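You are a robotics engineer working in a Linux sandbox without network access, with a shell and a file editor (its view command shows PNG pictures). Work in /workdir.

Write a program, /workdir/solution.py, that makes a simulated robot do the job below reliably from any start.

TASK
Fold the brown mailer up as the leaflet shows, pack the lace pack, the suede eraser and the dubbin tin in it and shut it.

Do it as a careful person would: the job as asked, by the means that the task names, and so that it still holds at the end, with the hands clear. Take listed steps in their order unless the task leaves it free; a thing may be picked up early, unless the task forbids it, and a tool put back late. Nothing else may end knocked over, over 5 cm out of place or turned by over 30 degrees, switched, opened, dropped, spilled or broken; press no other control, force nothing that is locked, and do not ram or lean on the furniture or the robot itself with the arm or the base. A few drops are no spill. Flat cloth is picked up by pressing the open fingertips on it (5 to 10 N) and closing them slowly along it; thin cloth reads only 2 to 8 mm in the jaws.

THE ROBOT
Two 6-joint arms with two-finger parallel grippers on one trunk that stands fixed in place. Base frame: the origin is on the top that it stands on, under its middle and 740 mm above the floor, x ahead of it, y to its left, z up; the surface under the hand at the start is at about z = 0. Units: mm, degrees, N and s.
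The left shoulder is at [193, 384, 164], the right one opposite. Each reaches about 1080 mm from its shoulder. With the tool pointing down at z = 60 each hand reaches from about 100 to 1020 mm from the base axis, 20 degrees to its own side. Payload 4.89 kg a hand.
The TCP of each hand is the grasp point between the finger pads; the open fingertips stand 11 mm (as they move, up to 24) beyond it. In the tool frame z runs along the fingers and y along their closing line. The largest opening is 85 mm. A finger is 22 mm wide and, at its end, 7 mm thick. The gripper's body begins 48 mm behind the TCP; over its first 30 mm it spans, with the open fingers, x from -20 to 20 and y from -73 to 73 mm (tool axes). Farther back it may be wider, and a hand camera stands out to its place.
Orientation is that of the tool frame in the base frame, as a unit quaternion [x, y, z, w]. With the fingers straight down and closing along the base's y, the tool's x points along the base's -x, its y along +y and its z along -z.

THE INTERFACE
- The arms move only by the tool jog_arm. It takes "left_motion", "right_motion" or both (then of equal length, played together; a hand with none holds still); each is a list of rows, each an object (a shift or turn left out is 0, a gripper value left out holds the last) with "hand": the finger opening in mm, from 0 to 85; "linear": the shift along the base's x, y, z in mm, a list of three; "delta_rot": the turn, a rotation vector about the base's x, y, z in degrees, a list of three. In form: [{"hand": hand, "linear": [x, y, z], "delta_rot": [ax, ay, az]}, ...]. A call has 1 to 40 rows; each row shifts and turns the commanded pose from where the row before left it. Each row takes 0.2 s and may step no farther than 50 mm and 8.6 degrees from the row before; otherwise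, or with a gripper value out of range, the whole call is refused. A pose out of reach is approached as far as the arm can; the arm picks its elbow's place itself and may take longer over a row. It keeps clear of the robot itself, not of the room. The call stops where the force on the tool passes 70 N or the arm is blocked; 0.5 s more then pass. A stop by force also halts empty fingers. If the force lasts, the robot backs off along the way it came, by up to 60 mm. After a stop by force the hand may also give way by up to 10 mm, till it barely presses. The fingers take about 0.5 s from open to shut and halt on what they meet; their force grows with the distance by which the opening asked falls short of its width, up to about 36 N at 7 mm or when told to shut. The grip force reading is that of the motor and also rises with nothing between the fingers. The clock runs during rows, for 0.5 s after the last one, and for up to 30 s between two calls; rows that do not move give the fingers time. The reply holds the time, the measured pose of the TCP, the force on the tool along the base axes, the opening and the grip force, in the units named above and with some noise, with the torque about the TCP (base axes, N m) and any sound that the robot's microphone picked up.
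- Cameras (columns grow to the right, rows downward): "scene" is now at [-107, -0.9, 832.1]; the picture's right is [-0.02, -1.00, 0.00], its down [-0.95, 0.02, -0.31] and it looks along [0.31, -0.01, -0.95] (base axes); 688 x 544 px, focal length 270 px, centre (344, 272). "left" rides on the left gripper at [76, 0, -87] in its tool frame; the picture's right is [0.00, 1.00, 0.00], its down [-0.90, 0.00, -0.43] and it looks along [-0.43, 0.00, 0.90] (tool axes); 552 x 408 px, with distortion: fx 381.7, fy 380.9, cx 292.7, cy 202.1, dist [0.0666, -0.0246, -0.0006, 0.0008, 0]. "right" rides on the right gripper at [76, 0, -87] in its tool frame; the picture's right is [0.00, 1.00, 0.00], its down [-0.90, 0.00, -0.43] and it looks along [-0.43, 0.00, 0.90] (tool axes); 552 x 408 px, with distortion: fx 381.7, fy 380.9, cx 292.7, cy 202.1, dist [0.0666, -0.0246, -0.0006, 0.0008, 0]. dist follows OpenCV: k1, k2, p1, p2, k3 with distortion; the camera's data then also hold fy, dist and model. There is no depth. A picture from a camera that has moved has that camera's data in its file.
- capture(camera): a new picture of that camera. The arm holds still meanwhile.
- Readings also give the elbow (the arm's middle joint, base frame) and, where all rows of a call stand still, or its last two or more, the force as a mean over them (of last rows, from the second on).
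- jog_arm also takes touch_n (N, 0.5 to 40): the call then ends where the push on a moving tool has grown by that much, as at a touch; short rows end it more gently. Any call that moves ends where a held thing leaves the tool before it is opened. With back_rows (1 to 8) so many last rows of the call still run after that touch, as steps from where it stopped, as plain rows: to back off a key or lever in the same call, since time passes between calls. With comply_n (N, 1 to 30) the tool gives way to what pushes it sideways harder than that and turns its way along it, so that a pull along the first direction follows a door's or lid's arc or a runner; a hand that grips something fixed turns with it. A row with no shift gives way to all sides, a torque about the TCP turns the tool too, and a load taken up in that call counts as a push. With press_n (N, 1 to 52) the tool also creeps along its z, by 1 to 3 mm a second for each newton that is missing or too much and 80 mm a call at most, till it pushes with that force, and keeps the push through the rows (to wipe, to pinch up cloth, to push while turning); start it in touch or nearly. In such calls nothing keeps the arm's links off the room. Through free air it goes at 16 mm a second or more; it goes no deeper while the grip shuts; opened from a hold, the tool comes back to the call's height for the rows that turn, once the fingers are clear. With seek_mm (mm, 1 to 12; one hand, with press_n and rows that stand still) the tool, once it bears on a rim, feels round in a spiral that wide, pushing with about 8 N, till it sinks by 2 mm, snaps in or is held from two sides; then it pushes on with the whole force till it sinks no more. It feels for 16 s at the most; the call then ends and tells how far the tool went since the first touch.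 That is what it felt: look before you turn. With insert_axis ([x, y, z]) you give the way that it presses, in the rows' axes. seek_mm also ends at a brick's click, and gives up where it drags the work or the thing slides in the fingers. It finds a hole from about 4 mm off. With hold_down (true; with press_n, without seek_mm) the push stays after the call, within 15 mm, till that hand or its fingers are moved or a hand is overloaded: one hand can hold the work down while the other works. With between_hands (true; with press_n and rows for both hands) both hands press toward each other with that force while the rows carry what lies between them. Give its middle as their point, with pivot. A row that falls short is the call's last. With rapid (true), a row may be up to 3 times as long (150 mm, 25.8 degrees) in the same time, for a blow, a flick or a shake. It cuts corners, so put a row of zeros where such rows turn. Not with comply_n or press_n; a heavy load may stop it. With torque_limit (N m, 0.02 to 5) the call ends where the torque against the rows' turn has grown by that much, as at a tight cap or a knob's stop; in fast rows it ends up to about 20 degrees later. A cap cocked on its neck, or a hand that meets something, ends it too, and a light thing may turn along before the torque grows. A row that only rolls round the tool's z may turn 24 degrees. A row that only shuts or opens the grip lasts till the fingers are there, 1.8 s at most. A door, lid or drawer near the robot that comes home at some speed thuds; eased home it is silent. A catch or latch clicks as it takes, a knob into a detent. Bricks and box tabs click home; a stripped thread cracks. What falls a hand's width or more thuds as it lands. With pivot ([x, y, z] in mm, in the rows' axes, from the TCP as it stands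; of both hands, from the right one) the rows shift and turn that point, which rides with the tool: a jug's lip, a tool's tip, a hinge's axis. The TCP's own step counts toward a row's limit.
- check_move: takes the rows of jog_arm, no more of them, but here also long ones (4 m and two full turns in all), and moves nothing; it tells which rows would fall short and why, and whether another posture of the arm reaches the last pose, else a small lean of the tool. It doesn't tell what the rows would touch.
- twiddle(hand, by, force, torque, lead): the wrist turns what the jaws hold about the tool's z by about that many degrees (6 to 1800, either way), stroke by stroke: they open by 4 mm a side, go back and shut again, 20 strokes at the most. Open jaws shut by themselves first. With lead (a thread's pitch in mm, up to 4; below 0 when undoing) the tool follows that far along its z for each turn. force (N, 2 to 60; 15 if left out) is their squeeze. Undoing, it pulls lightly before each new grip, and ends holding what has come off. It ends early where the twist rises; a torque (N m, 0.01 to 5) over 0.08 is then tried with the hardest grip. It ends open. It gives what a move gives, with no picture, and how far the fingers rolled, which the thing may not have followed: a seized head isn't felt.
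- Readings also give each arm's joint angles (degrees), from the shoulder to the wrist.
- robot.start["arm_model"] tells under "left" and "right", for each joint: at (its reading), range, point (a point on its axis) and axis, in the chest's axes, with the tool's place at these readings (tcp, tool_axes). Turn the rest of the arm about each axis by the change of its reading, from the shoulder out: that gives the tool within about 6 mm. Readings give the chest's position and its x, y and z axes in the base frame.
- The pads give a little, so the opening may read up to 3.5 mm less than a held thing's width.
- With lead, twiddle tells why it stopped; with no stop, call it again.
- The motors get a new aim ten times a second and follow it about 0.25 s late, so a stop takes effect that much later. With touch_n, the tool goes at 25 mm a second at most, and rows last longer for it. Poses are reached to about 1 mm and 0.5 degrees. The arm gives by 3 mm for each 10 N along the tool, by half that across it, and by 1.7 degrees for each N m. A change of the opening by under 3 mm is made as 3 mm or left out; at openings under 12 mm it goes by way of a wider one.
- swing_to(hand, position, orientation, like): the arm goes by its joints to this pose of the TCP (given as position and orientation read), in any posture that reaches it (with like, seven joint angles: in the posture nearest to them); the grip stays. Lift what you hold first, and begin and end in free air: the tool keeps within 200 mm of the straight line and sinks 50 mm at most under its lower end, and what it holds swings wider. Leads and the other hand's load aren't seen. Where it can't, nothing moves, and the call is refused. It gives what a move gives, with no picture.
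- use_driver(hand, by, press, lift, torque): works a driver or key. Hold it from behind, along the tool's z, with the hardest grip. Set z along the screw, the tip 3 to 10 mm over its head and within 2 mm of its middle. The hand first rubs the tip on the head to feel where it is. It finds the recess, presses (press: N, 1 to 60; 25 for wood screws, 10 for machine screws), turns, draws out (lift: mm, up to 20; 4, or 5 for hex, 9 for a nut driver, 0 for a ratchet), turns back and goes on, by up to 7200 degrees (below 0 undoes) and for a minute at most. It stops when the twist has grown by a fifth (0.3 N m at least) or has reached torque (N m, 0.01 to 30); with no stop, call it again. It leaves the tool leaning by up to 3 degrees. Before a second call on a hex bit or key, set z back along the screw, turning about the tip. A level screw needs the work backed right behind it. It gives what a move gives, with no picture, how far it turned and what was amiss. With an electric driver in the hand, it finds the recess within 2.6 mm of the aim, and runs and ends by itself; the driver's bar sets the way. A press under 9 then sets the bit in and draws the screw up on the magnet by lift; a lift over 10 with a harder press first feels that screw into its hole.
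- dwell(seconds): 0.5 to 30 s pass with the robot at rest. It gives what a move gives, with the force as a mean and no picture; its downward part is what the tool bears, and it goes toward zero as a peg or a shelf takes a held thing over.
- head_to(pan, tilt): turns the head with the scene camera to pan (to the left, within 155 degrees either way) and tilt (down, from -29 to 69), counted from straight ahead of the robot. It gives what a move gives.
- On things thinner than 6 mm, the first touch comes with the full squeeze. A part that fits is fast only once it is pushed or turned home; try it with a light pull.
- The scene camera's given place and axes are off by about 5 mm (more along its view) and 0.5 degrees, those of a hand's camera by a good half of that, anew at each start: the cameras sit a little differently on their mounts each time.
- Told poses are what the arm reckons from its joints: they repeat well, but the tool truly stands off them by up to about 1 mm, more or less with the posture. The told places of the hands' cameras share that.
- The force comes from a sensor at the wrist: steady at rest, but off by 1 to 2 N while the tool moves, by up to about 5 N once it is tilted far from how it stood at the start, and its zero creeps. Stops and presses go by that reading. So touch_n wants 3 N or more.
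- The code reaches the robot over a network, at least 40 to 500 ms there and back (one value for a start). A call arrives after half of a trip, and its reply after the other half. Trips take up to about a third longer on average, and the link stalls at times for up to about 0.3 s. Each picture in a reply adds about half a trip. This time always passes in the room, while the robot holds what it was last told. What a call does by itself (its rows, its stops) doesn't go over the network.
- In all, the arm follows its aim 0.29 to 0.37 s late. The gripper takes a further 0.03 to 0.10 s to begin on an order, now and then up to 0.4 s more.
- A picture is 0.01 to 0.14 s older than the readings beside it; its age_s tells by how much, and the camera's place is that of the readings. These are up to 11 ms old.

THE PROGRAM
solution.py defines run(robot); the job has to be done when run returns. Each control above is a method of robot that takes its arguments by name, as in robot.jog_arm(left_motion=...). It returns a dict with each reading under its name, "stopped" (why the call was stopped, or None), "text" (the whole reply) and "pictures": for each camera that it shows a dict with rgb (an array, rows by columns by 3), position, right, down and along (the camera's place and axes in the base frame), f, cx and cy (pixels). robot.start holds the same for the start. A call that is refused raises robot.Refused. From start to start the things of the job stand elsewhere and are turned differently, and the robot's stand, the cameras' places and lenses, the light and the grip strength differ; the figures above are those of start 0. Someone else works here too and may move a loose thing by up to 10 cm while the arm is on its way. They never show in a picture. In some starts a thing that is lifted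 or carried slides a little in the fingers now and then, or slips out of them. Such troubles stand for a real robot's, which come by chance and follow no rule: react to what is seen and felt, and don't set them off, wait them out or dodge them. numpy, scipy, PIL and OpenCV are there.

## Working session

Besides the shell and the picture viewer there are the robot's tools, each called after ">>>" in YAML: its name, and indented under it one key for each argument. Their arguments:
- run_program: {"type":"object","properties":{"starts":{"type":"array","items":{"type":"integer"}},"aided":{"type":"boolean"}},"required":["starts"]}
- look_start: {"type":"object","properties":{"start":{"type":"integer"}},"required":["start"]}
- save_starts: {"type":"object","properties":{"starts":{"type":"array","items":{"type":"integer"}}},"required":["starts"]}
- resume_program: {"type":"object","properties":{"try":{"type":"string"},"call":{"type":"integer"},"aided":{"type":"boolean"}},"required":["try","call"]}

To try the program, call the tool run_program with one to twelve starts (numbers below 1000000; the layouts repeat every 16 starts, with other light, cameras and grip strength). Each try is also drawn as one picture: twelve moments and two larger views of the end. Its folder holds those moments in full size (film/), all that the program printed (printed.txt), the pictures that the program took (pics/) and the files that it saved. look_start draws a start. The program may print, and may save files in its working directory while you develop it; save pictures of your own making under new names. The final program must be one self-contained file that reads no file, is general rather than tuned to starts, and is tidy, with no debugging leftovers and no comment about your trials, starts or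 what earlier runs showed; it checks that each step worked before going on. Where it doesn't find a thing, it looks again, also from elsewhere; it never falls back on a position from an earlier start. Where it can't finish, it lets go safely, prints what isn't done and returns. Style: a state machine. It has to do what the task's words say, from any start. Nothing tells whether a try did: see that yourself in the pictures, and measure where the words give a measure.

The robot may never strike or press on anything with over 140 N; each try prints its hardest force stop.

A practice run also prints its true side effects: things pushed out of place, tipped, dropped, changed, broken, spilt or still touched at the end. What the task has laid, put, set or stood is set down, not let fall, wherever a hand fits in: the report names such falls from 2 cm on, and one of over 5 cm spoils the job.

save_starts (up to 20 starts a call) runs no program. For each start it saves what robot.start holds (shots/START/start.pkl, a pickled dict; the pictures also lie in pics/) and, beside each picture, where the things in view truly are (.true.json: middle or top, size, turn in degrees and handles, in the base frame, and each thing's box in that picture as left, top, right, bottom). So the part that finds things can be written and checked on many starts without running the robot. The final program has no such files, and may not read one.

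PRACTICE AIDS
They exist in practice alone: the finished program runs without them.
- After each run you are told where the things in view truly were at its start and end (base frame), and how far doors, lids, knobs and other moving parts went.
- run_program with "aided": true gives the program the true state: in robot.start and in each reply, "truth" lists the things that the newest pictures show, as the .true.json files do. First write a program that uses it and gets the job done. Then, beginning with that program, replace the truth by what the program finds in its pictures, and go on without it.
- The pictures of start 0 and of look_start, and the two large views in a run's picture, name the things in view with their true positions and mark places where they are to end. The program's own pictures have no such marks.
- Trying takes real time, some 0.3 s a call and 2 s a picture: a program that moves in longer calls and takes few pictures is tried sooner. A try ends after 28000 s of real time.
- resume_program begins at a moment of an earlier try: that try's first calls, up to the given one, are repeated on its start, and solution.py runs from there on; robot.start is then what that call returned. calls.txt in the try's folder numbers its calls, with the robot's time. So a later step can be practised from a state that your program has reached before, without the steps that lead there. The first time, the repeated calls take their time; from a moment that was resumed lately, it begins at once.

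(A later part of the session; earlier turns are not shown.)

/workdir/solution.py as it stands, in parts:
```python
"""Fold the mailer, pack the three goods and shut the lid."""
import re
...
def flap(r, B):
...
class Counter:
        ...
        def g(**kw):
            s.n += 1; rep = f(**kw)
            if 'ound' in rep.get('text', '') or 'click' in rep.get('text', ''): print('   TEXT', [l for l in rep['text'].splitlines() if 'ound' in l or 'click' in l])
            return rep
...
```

```bash
cd /workdir && mkdir -p src
cat > src/a_core.py <<'EOF'
"""Fold the mailer, pack the three goods and shut the lid.

The job is a state machine: each state works one stroke with both hands, then the right hand's
camera measures the mailer, and the state is left only when its goal is seen or heard to hold.
"""
import re
from collections import namedtuple

import cv2
import numpy as np
from scipy.optimize import least_squares
from scipy.spatial.transform import Rotation

X, Y, Z = np.eye(3)
LEFT, RIGHT = -1, 1
HIGH = 290.0


class Failed(Exception):
    """A stroke did not go as planned."""


class Slipped(Failed):
    """The fingers lost what they held."""


# ---------------------------------------------------------------- poses

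def vec(*values):
    return np.array(values, float)


def unit(v):
    return v / np.linalg.norm(v)


def cosd(degrees):
    return np.cos(np.radians(degrees))


def sind(degrees):
    return np.sin(np.radians(degrees))


def spin(degrees):
    """Matrix of a rotation vector."""
    return Rotation.from_rotvec(degrees, degrees=True).as_matrix()


def bearing(azimuth, tilt=90):
    """Unit vector that leans from the vertical by tilt toward an azimuth."""
    return vec(cosd(azimuth) * sind(tilt), sind(azimuth) * sind(tilt), cosd(tilt))


def fingertip(opening):
    """How far the fingertips stand beyond the TCP."""
    return np.interp(opening, [0, 20, 40, 60, 85], [23.8, 23.9, 22.5, 18.9, 10.8])


def between(knots, count):
    """The knots of a path with count points on each leg."""
    return [point for a, b in zip(knots, knots[1:]) for point in np.linspace(a, b, count + 1)[1:]]


class Pose(namedtuple('Pose', 'point axes offset opening')):
    """A point of the tool (offset, in tool axes) at a place, with the jaws' opening."""

    @property
    def tcp(self):
        return self.point - self.axes @ self.offset

    def shifted(self, shift):
        return self._replace(point=self.point + shift)

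    def backed(self, distance):
        return self.shifted(-distance * self.axes[:, 2])

    def at_height(self, z):
        return self.shifted((z - self.point[2]) * Z)

    def raised(self):
        return self.at_height(max(self.point[2], HIGH))

    def opened(self, opening):
        return self._replace(opening=opening)

    def turned(self, centre, axis, degrees):
        turn = spin(axis * degrees)
        return self._replace(point=centre + turn @ (self.point - centre), axes=turn @ self.axes)


class Frame:
    """A frame on the table; side LEFT mirrors it, so one stroke serves both sides."""

    def __init__(self, x, y, yaw, z=0.0, side=RIGHT):
        self.x, self.y, self.yaw, self.z = x, y, yaw, z
        self.origin = vec(x, y, z)
        self.axes = np.column_stack([side * bearing(yaw), bearing(yaw + 90), Z])

    def mirrored(self, side):
        return Frame(self.x, self.y, self.yaw, self.z, side)

    def point(self, u, v, z):
        return self.origin + self.axes @ vec(u, v, z)

    def way(self, u, v, z):
        return self.axes @ vec(u, v, z)

    def local(self, point):
        return (point - self.origin) @ self.axes

    def near(self, other, distance, degrees=180):
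        return np.linalg.norm(self.origin - other.origin) < distance and abs(self.yaw - other.yaw) < degrees

    def tool(self, tip, camera, lean=(0, 0), lead=0.0, opening=0.0):
        """Fingertip at tip, wrist leaning (azimuth, tilt), camera toward an azimuth.

        lead moves the reference point along the tool's x, to an edge of the fingertip."""
        z = -self.axes @ bearing(*lean)
        x = self.axes @ bearing(camera)
        x = unit(x - z * (x @ z))
        return Pose(self.point(*tip), np.column_stack([x, np.cross(z, x), z]),
                    vec(lead, 0, fingertip(opening)), opening)

    def against(self, spot, normal, camera, lean=(0, 0)):
        """Shut fingertip touching a spot on a face that has this outward normal."""
        pose, normal = self.tool(spot, camera, lean), self.way(*normal)
        return pose.shifted(normal * (np.abs(normal @ pose.axes[:, :2]) @ [11, 7]))


BASE = Frame(0, 0, 0)


# ---------------------------------------------------------------- hands

class Link:
    """The robot, its newest readings and the clicks that it has heard."""

    def __init__(self, robot):
        self.robot, self.reading, self.clicks = robot, robot.start, 0

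    def call(self, control, **arguments):
        try:
            self.reading = getattr(self.robot, control)(**arguments)
        except self.robot.Refused as refusal:
            raise Failed(f'the robot refused a move: {refusal}')
        self.clicks += self.reading['text'].count('click')
        return self.reading['stopped']


class Hand:
    """One arm, moved along lists of poses."""

    def __init__(self, link, side):
        self.link, self.name = link, 'left' if side == LEFT else 'right'
        self.home = BASE.tool((350, 240 if side == LEFT else -340, HIGH), -110 * side)
        self.aim = self.measured(self.home).opened(float(self.read('opening')))

    def read(self, what):
        return np.array(self.link.reading[f'{self.name}_{what}'], float)

    def measured(self, like):
        """The pose that the arm reports, referred to the same tool point as like."""
        axes = Rotation.from_quat(self.read('orientation')).as_matrix()
        return like._replace(point=self.read('position') + axes @ like.offset, axes=axes)

    def track(self, poses, step, turn):
        """Poses on the way through the given ones, one for each row."""
        track, last = [], self.aim
        for pose in poses:
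            start = last.tcp + last.axes @ pose.offset
            twist = Rotation.from_matrix(pose.axes @ last.axes.T).as_rotvec(degrees=True)
            count = int(max(np.linalg.norm(pose.point - start) / step, np.linalg.norm(twist) / turn)) + 1
            track += [Pose(start + share * (pose.point - start), spin(twist * share) @ last.axes, pose.offset,
                           last.opening + share * (pose.opening - last.opening))
                      for share in np.arange(1, count + 1) / count]
            last = pose
        return track

    def rows(self, track):
        return [{'linear': (pose.tcp - last.tcp).tolist(),
                 'delta_rot': Rotation.from_matrix(pose.axes @ last.axes.T).as_rotvec(degrees=True).tolist(),
                 'hand': float(np.clip(pose.opening, 0, 85))}
                for last, pose in zip([self.aim] + track, track)]

    def jog(self, rows, **options):
        return self.link.call('jog_arm', **{self.name + '_motion': rows}, **options)

    def move(self, *poses, step=44.0, turn=8.0, holding=False):
        """Follow the poses, step mm a row. Card that leaves the jaws matters only when holding."""
        track = self.track(poses, step, turn)
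        while track:
            part, track = track[:40], track[40:]
            stopped = self.jog(self.rows(part))
            if not stopped:
                self.aim = part[-1]
                continue
            row = re.search(r'row (\d+)', stopped)
            done = int(np.clip(int(row.group(1)), 1, len(part))) if row else len(part)
            self.aim = self.measured(part[done - 1])
            if 'left the tool' not in stopped:
                raise Failed(f'the {self.name} arm {stopped}')
            if holding:
                raise Slipped(f'the {self.name} hand lost its hold')
            track = self.track(part[done:] + track or part[-1:], step, turn)

    def fly(self, *poses, **options):
        """Move through free air and check that the arm got there."""
        goal = poses[-1]
        for _ in range(3):
            self.move(*poses, **options)
            self.aim, poses = self.measured(goal), [goal]
            if np.linalg.norm(self.aim.point - goal.point) < 1.2:
                return
        if np.linalg.norm(self.aim.point - goal.point) > 4:
            raise Failed(f'the {self.name} arm cannot reach {goal.point.round()}')

    def reach(self, *poses):
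        """Travel above everything, and come down to the first pose."""
        self.fly(self.aim.raised(), poses[0].raised(), *poses)

    def grip(self, opening):
        """Set the jaws, wait for them and return what they read."""
        self.jog([{'hand': opening}] * 4)
        self.aim = self.aim.opened(opening)
        return float(self.read('opening'))

    def pinch(self, pose, opening, approach=0):
        """Come astride one sheet of card and shut the jaws on it."""
        self.reach(pose.opened(opening).backed(approach), pose.opened(opening))
        if not 1.5 < self.grip(0) < 8:
            raise Failed('there is no card between the jaws')

    def withdraw(self):
        """Let go of the card, and draw the fingers straight back."""
        if self.aim.point[2] > HIGH - 10:
            return
        if self.read('opening') > self.aim.opening + 1.5:
            self.grip(min(float(self.read('opening')) + 22, 85))
        self.move(self.aim.backed(20), step=10)
        self.move(self.aim.backed(25), self.aim.backed(25).raised())

    def park(self):
        """Clear the way for the other hand."""
        self.withdraw()
        if np.linalg.norm(self.aim.point - self.home.point) > 20:
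            self.reach(self.home)

    def feel(self, pose, force=3.0, step=1.0, missed=None):
        """Move toward the pose till the tool touches; missed is the complaint if it does not."""
        touched = self.jog(self.rows(self.track([pose], step, 8.0)[:40]), touch_n=force)
        self.aim = self.measured(pose)
        if missed and not touched:
            raise Failed(missed)
        return touched

    def land(self, pose, force=3.0):
        """Come down till the fingertips touch, near the pose."""
        self.reach(pose.shifted(12 * Z))
        self.feel(pose.shifted(-8 * Z), force, missed='there is nothing under the fingers')

    def bear(self, force):
        """Press down on what the fingertips touch, and keep the push."""
        self.jog([{}] * 6, press_n=force, hold_down=True, insert_axis=[0, 0, -1])
        self.aim = self.measured(self.aim)

    def hold(self, pose, force):
        """Come down on the card and keep it pressed to the table."""
        self.land(pose, 4)
        self.bear(force)

    def catch_edge(self, pose, way, force):
        """From beside a cut edge, press the fingertip on it so that friction can lift it."""
        if pose.point[2] < 3:
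            self.land(pose.at_height(0))
            self.move(self.aim.shifted(0.35 * Z))
        else:
            self.reach(pose)
        self.feel(self.aim.shifted(23 * way), step=0.7, missed='the edge of the card is not there')
        idle = self.read('wrist_force')
        for _ in range(10):
            lack = (force * way + self.read('wrist_force') - idle) * [1, 1, 0]
            if np.linalg.norm(lack) < 1:
                break
            self.move(self.aim.shifted(unit(lack) * np.clip(0.4 * np.linalg.norm(lack), 0.5, 2.5)), step=1)
        return self.aim


EOF
cat > src/b_paths.py <<'EOF'
# ---------------------------------------------------------------- paths
# In a mailer's frame u runs to the right and v toward the lid, from the middle of the floor.

FLAT_PLACE = Frame(210, -115, -85)
FRONT_PLACE = Frame(278, -80, -72)
EAR_PLACES = {RIGHT: Frame(282, -78, -78), LEFT: Frame(295, -75, -93)}
SIDE_PLACES = {LEFT: Frame(295, -75, -93), RIGHT: Frame(290, 10, -85)}
BOX_PLACE = Frame(315, -20, -82)
LEFT_ASIDE = BASE.tool((200, 770, 320), 180)

SIDE_RAISE = [(256, 34, 0, 0), (243, 46, 0, 0), (221, 80, 8, 0), (168, 108, 25, 40), (118, 122, 35, 85),
              (80, 125, 35, 85), (58, 119, 35, 85), (42, 103, 35, 80)]
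SIDE_REGRIP = [(70, 135, 35, 85), (85, 100, 35, 85)]
SIDE_ROLL = [(34, 80, 35, 68), (40, 56, 20, 53), (56, 36, 5, 35), (59, 21, 0, 32)]
SIDE_SQUEEZE = [(25, 21), (19, 21), (14, 21), (11, 21), (10, 20), (9, 18.5), (8, 17), (7, 15.5)]
FLAP_CREASE = [(-3, 3), (-15, 30), (-28, 60), (-38, 85), (-42, 105)]
FLAP_GATHER = [(-8, 25, 24, 80), (0, 52, 24, 80), (8, 75, 24, 80), (10, 95, 22, 70), (10, 110, 20, 52),
               (10, 120, 20, 38.8), (30, 120, 0, 38.8), (47, 120, -17, 38.8), (64, 120, -34, 38.8)]
LID_PUSH = [(64, 36, -34, 38.8), (68, 36, -5, 62), (78, 30, 0, 62), (86, 25, 0, 62), (90, 25, 0, 62)]


def on_wall(end, angle, along, out=0.0):
    """(v, z) of a point of the front (-1) or back (1) wall, out from its middle plane."""
    return end * (51.5 + along * cosd(angle) + out * sind(angle)), 1.6 + along * sind(angle) - out * cosd(angle)


def on_lid(lid, flap, along, out=0.0):
    """(v, z) of a point along the flap from its crease (below 0: along the lid), out from its outside."""
    angle = lid + flap * (along > 0)
    return (vec(51.5, 77.1) + 99.5 * vec(-sind(lid), cosd(lid)) + along * vec(-sind(angle), cosd(angle))
            + (out + 1.6) * vec(cosd(angle), sind(angle)))


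def floor_hold_pose(M):
    return M.tool((40, -8, 7), -130, (-130, 18), opening=70)


def panel_hold_pose(M):
    return M.tool((158, 0, 3.2), 20, (20, 28), lead=11)


def side_hold_pose(M):
    return M.tool((92.3, 10, 78), 0, (0, 25))


def front_pinch_pose(M, u=50, lean=12):
    return M.tool((u, -51.5, 42), 0, (0, lean))


def flap_pinch_pose(M, angle, u=0, lean=0):
    """Jaws on the tuck flap, with the back wall and the lid standing at this angle."""
    return M.tool((u, 51.5, 206), 0, (0, lean)).turned(M.point(0, 51.5, 1.6), np.cross(M.way(0, 1, 0), Z), angle - 90)


def chain_hook_pose(M, angle):
    """Finger behind the far end of the tuck flap."""
    camera, tilt = np.interp(angle, [40, 72], [0, 70]), np.interp(angle, [40, 50, 72], [0, 8, 34])
    return M.against((10, *on_wall(1, angle, 241)), (0, 1, 0), camera, (90, tilt)).backed(-24)


def back_push_pose(M, angle):
    along = np.interp(angle, [76, 82, 90, 100], [190, 150, 105, 58])
    tilt = np.interp(angle, [90, 100, 150], [36, 33, 0])
    return M.against((10, *on_wall(1, angle, along, 1.6)), (0, sind(angle), -cosd(angle)), 70, (90, tilt))


def front_hook_pose(M, angle, below=14):
    v, z = on_wall(-1, angle, 75.5, 1.6)
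    return M.tool((-30, v, max(z - below, 2)), -90, lead=-11)


def front_push_pose(M, angle):
    lean = -90, np.interp(angle, [110, 150], [0, 10])
    return M.against((-30, *on_wall(-1, angle, 58, 1.6)), (0, -sind(angle), -cosd(angle)), -90, lean)


def ear_spot(end, angle, along, height):
    spot = (85 + along * cosd(angle) + 1.6 * sind(angle),
            end * (51.5 - along * sind(angle) + 1.6 * cosd(angle)), height)
    return spot, (sind(angle), end * cosd(angle), 0)


def back_ear_pose(M, angle, along=34):
    return M.against(*ear_spot(1, angle, along, 16), -5, (-5, 45))


def front_ear_pose(M, angle):
    return M.against(*ear_spot(-1, angle, 30, 48), 0)


def side_pose(M, u, z, lean, opening):
    """Jaws across the side wall, the inner finger's tip at (u, z)."""
    centre = (u + opening / 2 * cosd(lean), -16, z - opening / 2 * sind(lean))
    return M.tool(centre, -90, (0, lean), opening=opening)


def wing_pose(M, angle):
    spot = (77.5 + 40 * cosd(angle) + 1.6 * sind(angle), 51.5 - 40 * sind(angle) + 1.6 * cosd(angle), 125)
    lean = np.interp(angle, [40, 100, 170], [10, -55, -62]), np.interp(angle, [100, 170], [20, 32])
    return M.against(spot, (sind(angle), cosd(angle), 0), -90, lean)


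def crease_pose(M, lid, flap):
    """Jaws on the tuck flap, pointing at its crease."""
    return M.tool((42, *on_lid(lid, flap, 30, -1.6)), 0, (-90, lid + flap))


def jaws_across(M, tip, finger, lean, opening):
    """Jaws across the lid with the front (-1) or the rear (1) finger's tip at (v, z); lean is backward."""
    v, z = tip - finger * opening / 2 * vec(cosd(lean), -sind(lean))
    return M.tool((20, v, z), 0, (90, lean), opening=opening)


def gather_pose(M, lid, flap, lean, opening):
    return jaws_across(M, on_lid(lid, flap, 36), -1, lean, opening)


def lid_pose(M, lid, behind, lean, opening):
    return jaws_across(M, on_lid(lid, 0, -behind), 1, lean, opening)


def carry_pose(M, along, across, z, width):
    """Jaws across a good whose length runs along M's u, with its middle over (along, across)."""
    return M.tool((along, across, z), 0, (0, 12), opening=width)


def view_pose(eye, target, below):
    """The hand's camera at eye, looking at target, with the picture's lower side toward below."""
    along = unit(target - eye)
    down = unit(below - along * (below @ along))
    x, z = -0.903 * down - 0.429 * along, -0.429 * down + 0.903 * along
    axes = np.column_stack([unit(x), np.cross(down, along), unit(z)])
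    tip = vec(0, 0, fingertip(85))
    return Pose(eye + axes @ (tip - vec(76, 0, -87)), axes, tip, 85.0)


EOF
cat > src/c_sight.py <<'EOF'
# ---------------------------------------------------------------- sight

Good = namedtuple('Good', 'name length width across along')
GOODS = (Good('lace pack', 90, 32, -55, 0), Good('suede eraser', 68, 29, 56, 8), Good('dubbin tin', 54, 54, 0, 0))


EOF
cat > src/d_job.py <<'EOF'
# ---------------------------------------------------------------- the job

State = namedtuple('State', 'aim stroke reached tries')


class Job:
    """The strokes, and the states that run them."""

    def __init__(self, robot):
        self.link = Link(robot)
        self.left, self.right = Hand(self.link, LEFT), Hand(self.link, RIGHT)
        self.hands = {LEFT: self.left, RIGHT: self.right}
        self.eye = Eye(self.right)
        self.locked, self.packed, self.lid_down = set(), set(), False
        self.attempt = 0

    @property
    def box(self):
        return self.eye.box

    def folded(self, crease, least, side=0):
        return self.eye.folds[crease, side] >= least

    def states(self):
        def ears(side):
            return State('fold the ears in', lambda: self.fold_ears(side),
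                         lambda: self.folded('back ear', 45, side) and self.folded('front ear', 78, side), 3)

        def roll(side):
            return State('start an outer wall', lambda: self.roll(side), lambda: self.folded('outer', 14, side), 3)

        def lock(side):
            return State('lock an inner wall', lambda: self.fold_side(side), lambda: side in self.locked, 4)

        def pack(good):
            return State(f'pack the {good.name}', lambda: self.pack(good), lambda: good in self.packed, 5)

        def wing(side):
            return State('fold a wing', lambda: self.fold_wing(side), lambda: self.folded('wing', 83, side), 3)

        return [
            State('find the mailer', self.survey, lambda: self.box is not None, 3),
            State('raise the lid', self.raise_lid, lambda: self.folded('back', 22), 4),
            State('make room round the mailer', self.shift, lambda: self.box.near(FLAT_PLACE, 10, 5), 9),
            State('fold the back wall', self.crease_back, lambda: self.folded('back', 70), 3),
            State('move the mailer out', self.carry, lambda: self.box.near(FRONT_PLACE, 18, 6), 3),
            State('raise the front wall', self.raise_front, lambda: self.folded('front', 14), 4),
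            State('fold the front wall', self.crease_front, lambda: self.folded('front', 74), 3),
            ears(RIGHT), ears(LEFT), roll(LEFT), lock(LEFT), roll(RIGHT), lock(RIGHT),
            State('set the box ready', self.set_ready, lambda: self.box.near(BOX_PLACE, 12, 4), 3),
            *map(pack, GOODS),
            wing(LEFT), wing(RIGHT),
            State('fold the tuck flap', self.crease_flap, lambda: self.folded('flap', 35), 3),
            State('shut the lid', self.shut, lambda: self.lid_down, 3),
        ]

    def work(self, state):
        """Repeat a state's stroke till its goal holds."""
        trouble = 'it does not stay so'
        for self.attempt in range(state.tries):
            if state.reached():
                return
            try:
                state.stroke()
            except Failed as failure:
                trouble = str(failure)
                print(f'{state.aim}: {trouble}')
            self.clear()
            self.eye.look()
        if not state.reached():
            raise Failed(trouble)

    def clear(self):
        """Take both hands off the mailer."""
        self.right.withdraw()
        if self.left.aim.point[1] < 500:
            self.left.park()

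    # -- holding and moving the mailer

    def take_front(self, side, goal=None, **grip):
        """Pinch the front wall with that side's hand and slide the mailer to the goal."""
        hand = self.hands[side]
        self.hands[-side].park()
        hand.pinch(front_pinch_pose(self.box.mirrored(side), **grip), 44)
        if goal:
            self.slide(side, goal, **grip)

    def slide(self, side, goal, **grip):
        hand, there = self.hands[side], front_pinch_pose(goal.mirrored(side), **grip)
        hand.fly(hand.aim.shifted(2 * Z), there.shifted(2 * Z), there, step=10, turn=3, holding=True)
        self.eye.box = goal

    def take_flap(self, goal, lift, **grip):
        """Pinch the tuck flap, stand it upright and bring the mailer to the goal by it."""
        angle = self.eye.folds['back', 0]
        self.right.pinch(flap_pinch_pose(self.box, angle, **grip), 85, 60)
        upright = [flap_pinch_pose(self.box, a, **grip).shifted(2 * Z) for a in np.linspace(angle, 90, 8)]
        there = flap_pinch_pose(goal, 90, **grip)
        self.right.move(*upright, upright[-1].shifted(lift * Z), there.shifted((2 + lift) * Z),
                        step=8, turn=3, holding=True)
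        self.eye.box = goal
        self.right.feel(there.shifted(-8 * Z))

    def shift(self):
        if self.box.near(FLAT_PLACE, 10):
            self.turn(FLAT_PLACE.yaw)
        else:
            self.drag(FLAT_PLACE)

    def drag(self, goal):
        """Draw the blank along with a fingertip, which slips by a fifth of the way."""
        self.right.land(self.box.tool((20, -10, 3.2), 0, (-120, 20)))
        down = self.right.aim.shifted(-2 * Z)
        self.right.move(down, down, down.shifted(1.25 * (goal.origin - self.box.origin)), step=5)
        self.eye.box = Frame(goal.x, goal.y, self.box.yaw)

    def turn(self, yaw):
        """Pin the floor with one finger and push the lid round it with the other."""
        B, side = self.box, LEFT if yaw < self.box.yaw else RIGHT
        pusher, pin = self.hands[side], self.hands[-side]
        v, z = on_wall(1, self.eye.folds['back', 0], 190)

        def spot(heading, gap=0):
            return Frame(B.x, B.y, heading, side=side).tool((72.5 + gap, v, z - 14), 0, (0, 14), lead=-11)

        pusher.park()
        pin.hold(B.mirrored(-side).tool((0, 0, 3.2), 0), 4)
        pusher.reach(spot(B.yaw, 25))
        beyond = yaw + 2.5 * side
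        pusher.move(*[spot(heading) for heading in np.linspace(B.yaw, beyond, 12)], spot(beyond, 25), step=6)
        pusher.park()
        self.eye.box = Frame(B.x, B.y, yaw)

    def carry(self):
        self.take_flap(FRONT_PLACE, 6)

    def set_ready(self):
        self.take_front(LEFT, BOX_PLACE)

    # -- folding

    def survey(self):
        self.left.park()
        self.eye.survey()

    def raise_lid(self):
        """Lift the back wall, the lid and the flap as one, by friction on the flap's side edge."""
        M, angle = self.box.mirrored(LEFT), self.eye.folds['back', 0]
        self.right.hold(floor_hold_pose(self.box), 50)
        v, z = on_wall(1, angle, 196.5)
        start = M.local(self.left.catch_edge(M.tool((85, v, z - 8), 0, lead=-11), M.way(-1, 0, 0), 7).point)

        def arc(a):
            way = vec(*on_wall(1, a, 193.5, 1.3)) - on_wall(1, angle, 193.5, 1.3)
            tip = start + vec(np.interp(a, [50, 100], [0, 1.5]), *way)
            return M.tool(tip, 0, (0, np.interp(a, [15, 60], [0, 14])), lead=-11)

        self.eye.expect(('back', 0), 34)
        self.left.move(*map(arc, np.arange(angle, 105, 2)), *map(arc, np.arange(102, 49, -2)))
        self.left.move(self.left.aim.shifted(M.way(30, 0, 0)), step=5)
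        self.left.fly(self.left.aim.shifted(M.way(60, 0, 60)))
        self.left.park()

    def crease_back(self):
        """Push the back wall far over, so that it springs back to upright."""
        B, hand, angle = self.box, self.right, self.eye.folds['back', 0]
        hand.park()
        self.left.hold(panel_hold_pose(B.mirrored(LEFT)), 45)
        hand.reach(chain_hook_pose(B, angle).shifted(B.way(0, 18, 0)))
        self.eye.expect(('back', 0), 82)
        hand.move(*[chain_hook_pose(B, a) for a in np.arange(angle, 73, 6)], step=12)
        hand.move(*[back_push_pose(B, a) for a in np.arange(76, 145, 4)], step=10)
        self.press(hand, 28 + 4 * self.attempt)
        hand.move(*[back_push_pose(B, a) for a in np.arange(140, 99, -4)], step=8)
        behind = back_push_pose(B, 100)
        hand.move(behind.shifted(B.way(0, 35, 0)), behind.shifted(B.way(0, 70, 30)), step=8)
        hand.fly(hand.aim.shifted(B.way(0, 20, 0)).raised())

    def press(self, hand, force):
        hand.bear(force)
        hand.bear(force)
        hand.move(hand.aim.shifted(10 * Z), step=10)

    def raise_front(self):
        """Lift the front wall by friction on its edge."""
        B, angle = self.box, self.eye.folds['front', 0]
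        self.right.hold(B.tool((35, -18, 3.2), 0, (0, 10), lead=11), 45)
        v, z = on_wall(-1, angle, 75.5)
        start = self.left.catch_edge(B.tool((-35, v - 11, z - 8), -90, lead=-11), B.way(0, 1, 0), 12)

        def arc(a):
            way = vec(*on_wall(-1, a, 75.5, 1.6)) - on_wall(-1, angle, 75.5, 1.6)
            return start.shifted(B.way(0, *way) + B.way(0, -3, -10) * np.interp(a, [20, 45], [0, 1]))

        self.eye.expect(('front', 0), 25)
        self.left.move(*map(arc, np.arange(angle, 61, 2)), step=4)
        self.left.move(self.left.aim.shifted(B.way(0, -45, -25)), step=5)
        self.left.park()

    def crease_front(self):
        """Push the front wall far over, so that it springs back to upright."""
        B, hand, angle = self.box, self.right, self.eye.folds['front', 0]
        hand.park()
        self.left.hold(panel_hold_pose(B.mirrored(LEFT)), 45)
        hand.reach(front_hook_pose(B, angle).shifted(B.way(0, -12, 0)))
        self.eye.expect(('front', 0), 86)
        hand.move(*[front_hook_pose(B, a) for a in np.arange(angle, 75, 4)], step=6)
        hand.move(*[front_push_pose(B, a) for a in np.linspace(90, 144, 13)], step=7)
        self.press(hand, 31 + 3 * self.attempt)
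        hand.move(*[front_push_pose(B, a) for a in np.linspace(140, 90, 12)], front_hook_pose(B, 70), step=8)
        hand.fly(hand.aim.raised())

    def fold_ears(self, side):
        self.take_front(-side, EAR_PLACES[side])
        hand, M = self.hands[side], self.box.mirrored(side)
        if not self.folded('back ear', 45, side):
            start = back_ear_pose(M, -22, 38).shifted(M.way(0, 9, 0))
            hand.reach(start.shifted(M.way(70, 0, 50)), start)
            self.eye.expect(('back ear', side), 66)
            hand.move(*[back_ear_pose(M, a) for a in between([-20, 135, 40], 20)], step=10)
            hand.fly(hand.aim.shifted(M.way(50, -10, 40)))
        if not self.folded('front ear', 78, side):
            hand.reach(front_ear_pose(M, -45))
            self.eye.expect(('front ear', side), 88)
            hand.move(*[front_ear_pose(M, a) for a in between([-45, 90, 168, 75], 13)], step=8)
        hand.park()
        if side == RIGHT:
            self.slide(LEFT, EAR_PLACES[LEFT])

    def roll(self, side):
        """Tip the mailer onto a side wall, so that the table starts its crease."""
        self.take_front(-side, SIDE_PLACES[side])
        hand, M = self.hands[-side], self.box.mirrored(side)
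        home, crease, axis = hand.aim, M.point(88, 0, 1.6), np.cross(Z, M.way(1, 0, 0))
        self.eye.expect(('outer', side), 25)
        hand.fly(*[home.turned(crease, axis, a).shifted(min(a / 5, 1.5) * Z) for a in between([0, 60, 0], 20)],
                 holding=True)

    def fold_side(self, side):
        """Roll the side wall up and over the ears, squeeze its tab into the slot and press it home."""
        if side == LEFT:
            self.take_flap(self.box, 0, u=35, lean=8)
        else:
            self.take_front(LEFT)
        hand, M, clicks = self.hands[side], self.box.mirrored(side), self.link.clicks
        begun = self.folded('inner', 30, side)
        path = [side_pose(M, *knot) for knot in (SIDE_REGRIP if begun else SIDE_RAISE) + SIDE_ROLL]
        hand.reach(path[0])
        for crease in ('outer', 'top', 'inner'):
            self.eye.expect((crease, side), 90)
        hand.move(*path[1:], step=7, turn=4)
        for opening, z in SIDE_SQUEEZE:
            hand.aim = hand.aim.opened(opening)
            hand.move(*[side_pose(M, 89.5 - (max(opening + 1, 9.5) + opening) / 2, z, 0, opening)] * 4, step=3)
        hand.grip(22)
        top = M.tool((85, -12, 80), -90)
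        hand.move(hand.aim.at_height(100), top.at_height(100), step=20)
        if hand.feel(top.shifted(-8 * Z)):
            hand.bear(15)
        hand.park()
        if self.link.clicks == clicks:
            raise Failed('the tab did not click')
        self.locked.add(side)

    def fold_wing(self, side):
        self.take_front(-side, u=38, lean=8)
        hand, M = self.hands[side], self.box.mirrored(side)
        hand.reach(wing_pose(M, -25))
        self.eye.expect(('wing', side), 90)
        hand.move(*[wing_pose(M, a) for a in between([-25, 80, 185, 70], 14)], step=10)
        hand.park()

    def crease_flap(self):
        self.take_front(LEFT, u=38, lean=8)
        B, hand = self.box, self.right
        hand.pinch(crease_pose(B, *FLAP_CREASE[0]), 70)
        self.eye.expect(('flap', 0), 47)
        hand.move(*[crease_pose(B, *knot) for knot in between(FLAP_CREASE, 8) + between([FLAP_CREASE[-1], (5, 45)], 16)],
                  step=8, turn=4, holding=True)
        hand.park()
        self.left.grip(25)
        self.left.move(self.left.aim.shifted(B.way(0, -3, 45)), step=20)
        self.left.move(self.left.aim.shifted(B.way(0, -40, 10)))

    def shut(self):
        """Gather flap and lid between the jaws, swing them into the box and push the lid home."""
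        B, hand = self.box, self.right
        hand.park()
        self.left.hold(side_hold_pose(B.mirrored(LEFT)), 22)
        hand.reach(gather_pose(B, *FLAP_GATHER[0]))
        for crease in ('lid', 'flap'):
            self.eye.expect((crease, 0), 90)
        hand.move(*[gather_pose(B, *knot) for knot in between(FLAP_GATHER, 6)], step=6, turn=4)
        hand.move(*[lid_pose(B, *knot) for knot in between(LID_PUSH, 6)], step=6, turn=4)
        hand.bear(10)
        hand.park()
        self.left.park()
        hand.land(B.tool((0, -35, 80), 0))
        self.lid_down = hand.aim.point[2] < 80.5

    # -- packing

    def pack(self, good):
        self.left.reach(LEFT_ASIDE)
        B, hand = self.box, self.right
        width = self.pick(good)
        frame = Frame(B.x, B.y, B.yaw - 90)
        across = np.clip(good.across, -8, 8)
        inside = carry_pose(frame, -good.along, across, 8, width).opened(0)
        beside = inside.shifted(B.way(-150, -60, 0))
        hand.fly(beside.at_height(50), beside.at_height(112), inside.at_height(112), step=25, holding=True)
        self.eye.check_held(good)
        hand.move(inside.at_height(30), step=12, holding=True)
        hand.feel(inside.at_height(-4), 4)
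        if good is GOODS[0]:
            hand.move(hand.aim.shifted(B.way(0, 0, 1)), hand.aim.shifted(B.way(0, 6, 1)), step=3)
        along = B.local(hand.aim.point)[1]
        hand.grip(width + 7)
        hand.move(hand.aim.at_height(40), step=12)
        if good.across:
            M = B.mirrored(np.sign(good.across))
            def finger(u):
                lean = (np.interp(u, [0, 35], [-90, -135]), np.interp(u, [0, 35], [14, 20]))
                return M.tool((u, along, 9), -90, lean)
            start, end = abs(across) - good.width / 2 - 17, abs(good.across) - good.width / 2 - 7
            hand.move(finger(0).at_height(40), finger(start).at_height(40), finger(start), step=12)
            hand.move(*map(finger, np.linspace(start, end, 12)), finger(0), step=5)
        hand.fly(hand.aim.shifted(B.way(0, -15, 0)).at_height(120), hand.aim.shifted(B.way(0, -25, 0)).raised())
        self.packed.add(good)

    def pick(self, good):
        hand = self.right
        place = self.eye.find(good)
        opening = good.width + 14
        pose = carry_pose(place, 0, 0, 0, opening)
        hand.fly(pose.at_height(38))
        hand.feel(pose.at_height(-2), 4, missed='there is nothing under the fingers')
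        floor = hand.aim.point[2]
        hand.move(carry_pose(place, 0, 0, floor + 2, good.width).opened(opening))
        width = hand.grip(good.width - 12)
        print('floor', floor, 'width', width)
        if abs(width - good.width) > 5:
            raise Failed(f'the {good.name} is not between the jaws')
        hand.move(hand.aim.at_height(50), step=12, holding=True)
        return width


def run(robot):
    job = Job(robot)
    states = job.states()
    while states:
        try:
            job.work(states[0])
        except Failed as failure:
            print(f'Could not {states[0].aim}: {failure}.')
            print('Not done: ' + ', '.join(state.aim for state in states) + '.')
            break
        states.pop(0)
    try:
        job.clear()
        job.right.park()
    except Failed as failure:
        print(f'Could not clear the hands: {failure}.')
EOF
cat > dev/x_truth.py <<'EOF'


# ================================================================ DEV
import pickle, collections
np.set_printoptions(precision=1, suppress=True)
NAMES = {'back wall': ('back', 0), 'front wall': ('front', 0), 'lid': ('lid', 0), 'tuck flap': ('flap', 0)}
for _s, _n in ((LEFT, 'left'), (RIGHT, 'right')):
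    for _a, _b in (('back ear', 'back ear'), ('front ear', 'front ear'), ('outer wall', 'outer'), ('wall top', 'top'), ('inner wall', 'inner'), ('lid wing', 'wing')):
        NAMES[f'{_n} {_a}'] = (_b, _s)
SHORT = {k: ''.join(w[0] for w in n.split()).upper() for n, k in NAMES.items()}
LOOKS = []; SEEN = {}; CALLS = [0]; TAG = ['']


def absorb(rep):
    for t in rep.get('truth') or []:
        SEEN[t['name'].replace('brown mailer ', '')] = dict(t, call=CALLS[0])


_call = Link.call
def call(self, control, **kw):
    s = _call(self, control, **kw); CALLS[0] += 1; absorb(self.reading)
    if 'heard' in self.reading['text']: print(f'  [{CALLS[0]}]', [l for l in self.reading['text'].splitlines() if 'heard' in l])
    if s and 'touch' not in s: print(f'  [{CALLS[0]}] stop:', s[:90])
    return s
Link.call = call


def snap(hand, kind, **more):
    rep = hand.link.robot.capture(camera=hand.name); CALLS[0] += 1; absorb(rep)
    pic = dict(rep['pictures'][hand.name]); rec = dict(pic, rgb=cv2.imencode('.png', pic['rgb'])[1])
    LOOKS.append(dict(pic=rec, kind=kind, tag=TAG[0], call=CALLS[0], seen=dict(SEEN), tcp=hand.read('position'), quat=hand.read('orientation'), opening=hand.read('opening'), **more))
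    pickle.dump(LOOKS, open('looks.pkl', 'wb'))
    return pic


def fresh(name):
    return SEEN[name] if name in SEEN and SEEN[name]['call'] == CALLS[0] else None


def status():
    t = SEEN.get('brown mailer'); s = f"M{np.array(t['centre'][:2]).astype(int)} {t['yaw']:.0f}" + (f" tilt{t['tilt']}" if t['tilt'] > 1 else '') if t else ''
    return s + ' ' + ' '.join(f"{SHORT[k]}={SEEN[n]['now']:.0f}" for n, k in NAMES.items() if fresh(n) and abs(SEEN[n]['now']) > 1.5 and abs(SEEN[n]['now'] - 90) > 1.5)


class Eye:
    def __init__(s, hand):
        s.hand, s.box, s.folds = hand, None, collections.defaultdict(float)

    def expect(s, crease, angle): s.folds[crease] = angle

    def take(s, kind):
        snap(s.hand, kind, guess=s.box and (s.box.x, s.box.y, s.box.yaw), folds=dict(s.folds))
        t = SEEN['brown mailer']; s.box = Frame(t['centre'][0], t['centre'][1], t['yaw'])
        for n, k in NAMES.items():
            if fresh(n): s.folds[k] = SEEN[n]['now']

    def survey(s):
        s.hand.reach(view_pose(vec(200, -85, 470), vec(200, -85, 0), X)); s.take('survey')
        for u in (-1, 0, 1):
            c = s.box.point(0, 50, 0); c[0] = max(c[0], 200)
            s.hand.fly(view_pose(c + 450 * Z, c, s.box.way(u, 0 if u else 1, 0) + s.box.way(0, .1, 0))); s.take('calib')

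    def look(s):
        B = s.box; eye = B.point(0, -20, 420); eye[0] = max(eye[0], 190)
        s.hand.reach(view_pose(eye, B.point(0, 25, 0), B.way(0, 1, 0))); s.take('look')
        print(f"[{CALLS[0]}] {s.hand.link.reading['time_s']:.0f}s {TAG[0]}:", status())

    def find(s, good):
        s.hand.reach(view_pose(vec(150, 90, 300), vec(130, 260, 0), Y)); snap(s.hand, 'tray', good=good.name)
        for z in (120, 60):
            t = SEEN[good.name]; yaw = (t['yaw'] + 180) % 180 - 180 if good.length > good.width else -90
            place = Frame(t['centre'][0], t['centre'][1], yaw)
            s.hand.fly(place.tool((0, 0, z), 0, opening=85)); snap(s.hand, 'hover', good=good.name)
        t = SEEN[good.name]; yaw = (t['yaw'] + 180) % 180 - 180 if good.length > good.width else -90
        print('  ', good.name, t['centre'], t['yaw'])
        return Frame(t['centre'][0], t['centre'][1], yaw)

    def check_held(s, good):
        snap(s.hand, 'held', good=good.name); t = SEEN[good.name]
        print('   held', s.box.local(np.array(t['centre'])), t['yaw'] - s.box.yaw, t.get('tilt'), s.hand.read('opening'))


_work = Job.work
def work(self, state):
    TAG[0] = state.aim; _work(self, state)
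    if state.aim.startswith('pack'): print('   in box', [(g.name[:4], self.box.local(np.array(SEEN[g.name]['centre'])), SEEN[g.name]['yaw'] - self.box.yaw) for g in GOODS if g in self.packed])
Job.work = work
EOF
cat > mk.sh <<'EOF'
#!/bin/sh
cd /workdir && cat src/a_core.py src/b_paths.py src/c_sight.py src/d_job.py > solution.py
for f in "$@"; do cat dev/$f.py >> solution.py; done
python3 -m py_compile solution.py
EOF
chmod +x mk.sh; ./mk.sh x_truth; grep -n "touch" runs/040_start0/printed.txt | head -3; grep -rhn "stopped in row" runs/*/printed.txt | cut -c1-160 | sed 's/[0-9]\+/N/g' | sort | uniq -c | sort -rn | head -8
```

```text
      5 N:   stopped left stopped in row N (left hand): the force on the tool changed by as much as was asked; the commanded pose now lies on the row's line, as far al
      2 N:stopped in row N (right hand): the force on the tool passed its limit at N N (the readings are from after the stop); the commanded pose is now the measured 
      1 N:stopped in row N (right hand): the force on the tool passed it
      1 N:N stopped in row N (right hand): the held thing left N.N N.N [N.N N.N N.N] ON.N TN.N IN.N uN.N zN.N
      1 N:N stopped in row N (left hand): the held thing left the tool; the commanded pose is now the measured one N.N N.N [-N.N -N.N  N.N] ON.N TN.N IN.N uN.N z
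      1 N:N stopped in row N (left hand): the held thing left the tool; the commanded pose is now the measured one N.N N.N [-N.N -N.N  N.N] ON.N TN.N IN.N uN.N 
      1 N:N stopped in row N (left hand): the held thing left the tool; the commanded pose is now the measured one N.N N.N [ N.N -N.N  N.N] ON.N TN.N IN.N uN.N z
      1 N:N stopped in row N (left hand): the held thing left  N.N N.N [ N.N -N.N -N.N] ON.N TN.N IN.N uN.N zN.N
```

```bash
cd /workdir && python3 - <<'EOF'
def sub(f,a,b):
    s=open(f).read(); assert a in s,a; open(f,'w').write(s.replace(a,b))
f='src/a_core.py'
sub(f,'''        self.aim = self.measured(pose)
        if missed and not touched:''','''        self.aim = self.measured(pose)
        if touched and 'as much as was asked' not in touched:
            raise Failed(f'the {self.name} arm {touched}')
        if missed and not touched:''')
sub(f,"if self.read('opening') > self.aim.opening + 1.5:","if self.aim.opening + 1.5 < self.read('opening') < 60:")
sub(f,'''        self.fly(self.aim.raised(), poses[0].raised(), *poses)
''','''        start, end = self.aim.raised(), poses[0].raised()
        passes_shoulder = (start.point[1] - 440) * (end.point[1] - 440) < 0
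        detour = [self.home.shifted(vec(40, 200, 10))] if passes_shoulder else []
        self.fly(start, *detour, end, *poses)
''')
f='src/d_job.py'
sub(f,'''        self.left.park()
        self.eye.survey()''','''        self.right.withdraw()
        self.eye.survey()''')
sub(f,"if self.left.aim.point[1] < 500:","if np.linalg.norm(self.left.aim.point - LEFT_ASIDE.point) > 5:")
sub(f,"np.arange(angle, 73, 6)","np.linspace(angle, 72, 8)")
sub(f,"carry_pose(frame, -good.along, across, 8, width).opened(0)","carry_pose(frame, -good.along, across, 8, good.width).opened(hand.aim.opening)")
sub(f,"        width = self.pick(good)\n","        self.pick(good)\n")
sub(f,"hand.grip(width + 7)","hand.grip(good.width + 7)")
sub(f,'''                lean = (np.interp(u, [0, 35], [-90, -135]), np.interp(u, [0, 35], [14, 20]))
                return M.tool((u, along, 9), -90, lean)''','''                return M.tool((u, along, 14), -90, (np.degrees(np.arctan2(-14, -0.45 * u)), np.hypot(14, 0.45 * u)))''')
sub(f,"hand.grip(good.width - 12)","hand.grip(good.width - 6)")
sub(f,"        return width\n","")
sub(f,"        self.lid_down = hand","        print('lid z', hand.aim.point[2])\n        self.lid_down = hand")
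sub('dev/x_truth.py',"'touch' not in s","'as much as' not in s")
EOF
./mk.sh x_truth
```

```text
(no output)
```

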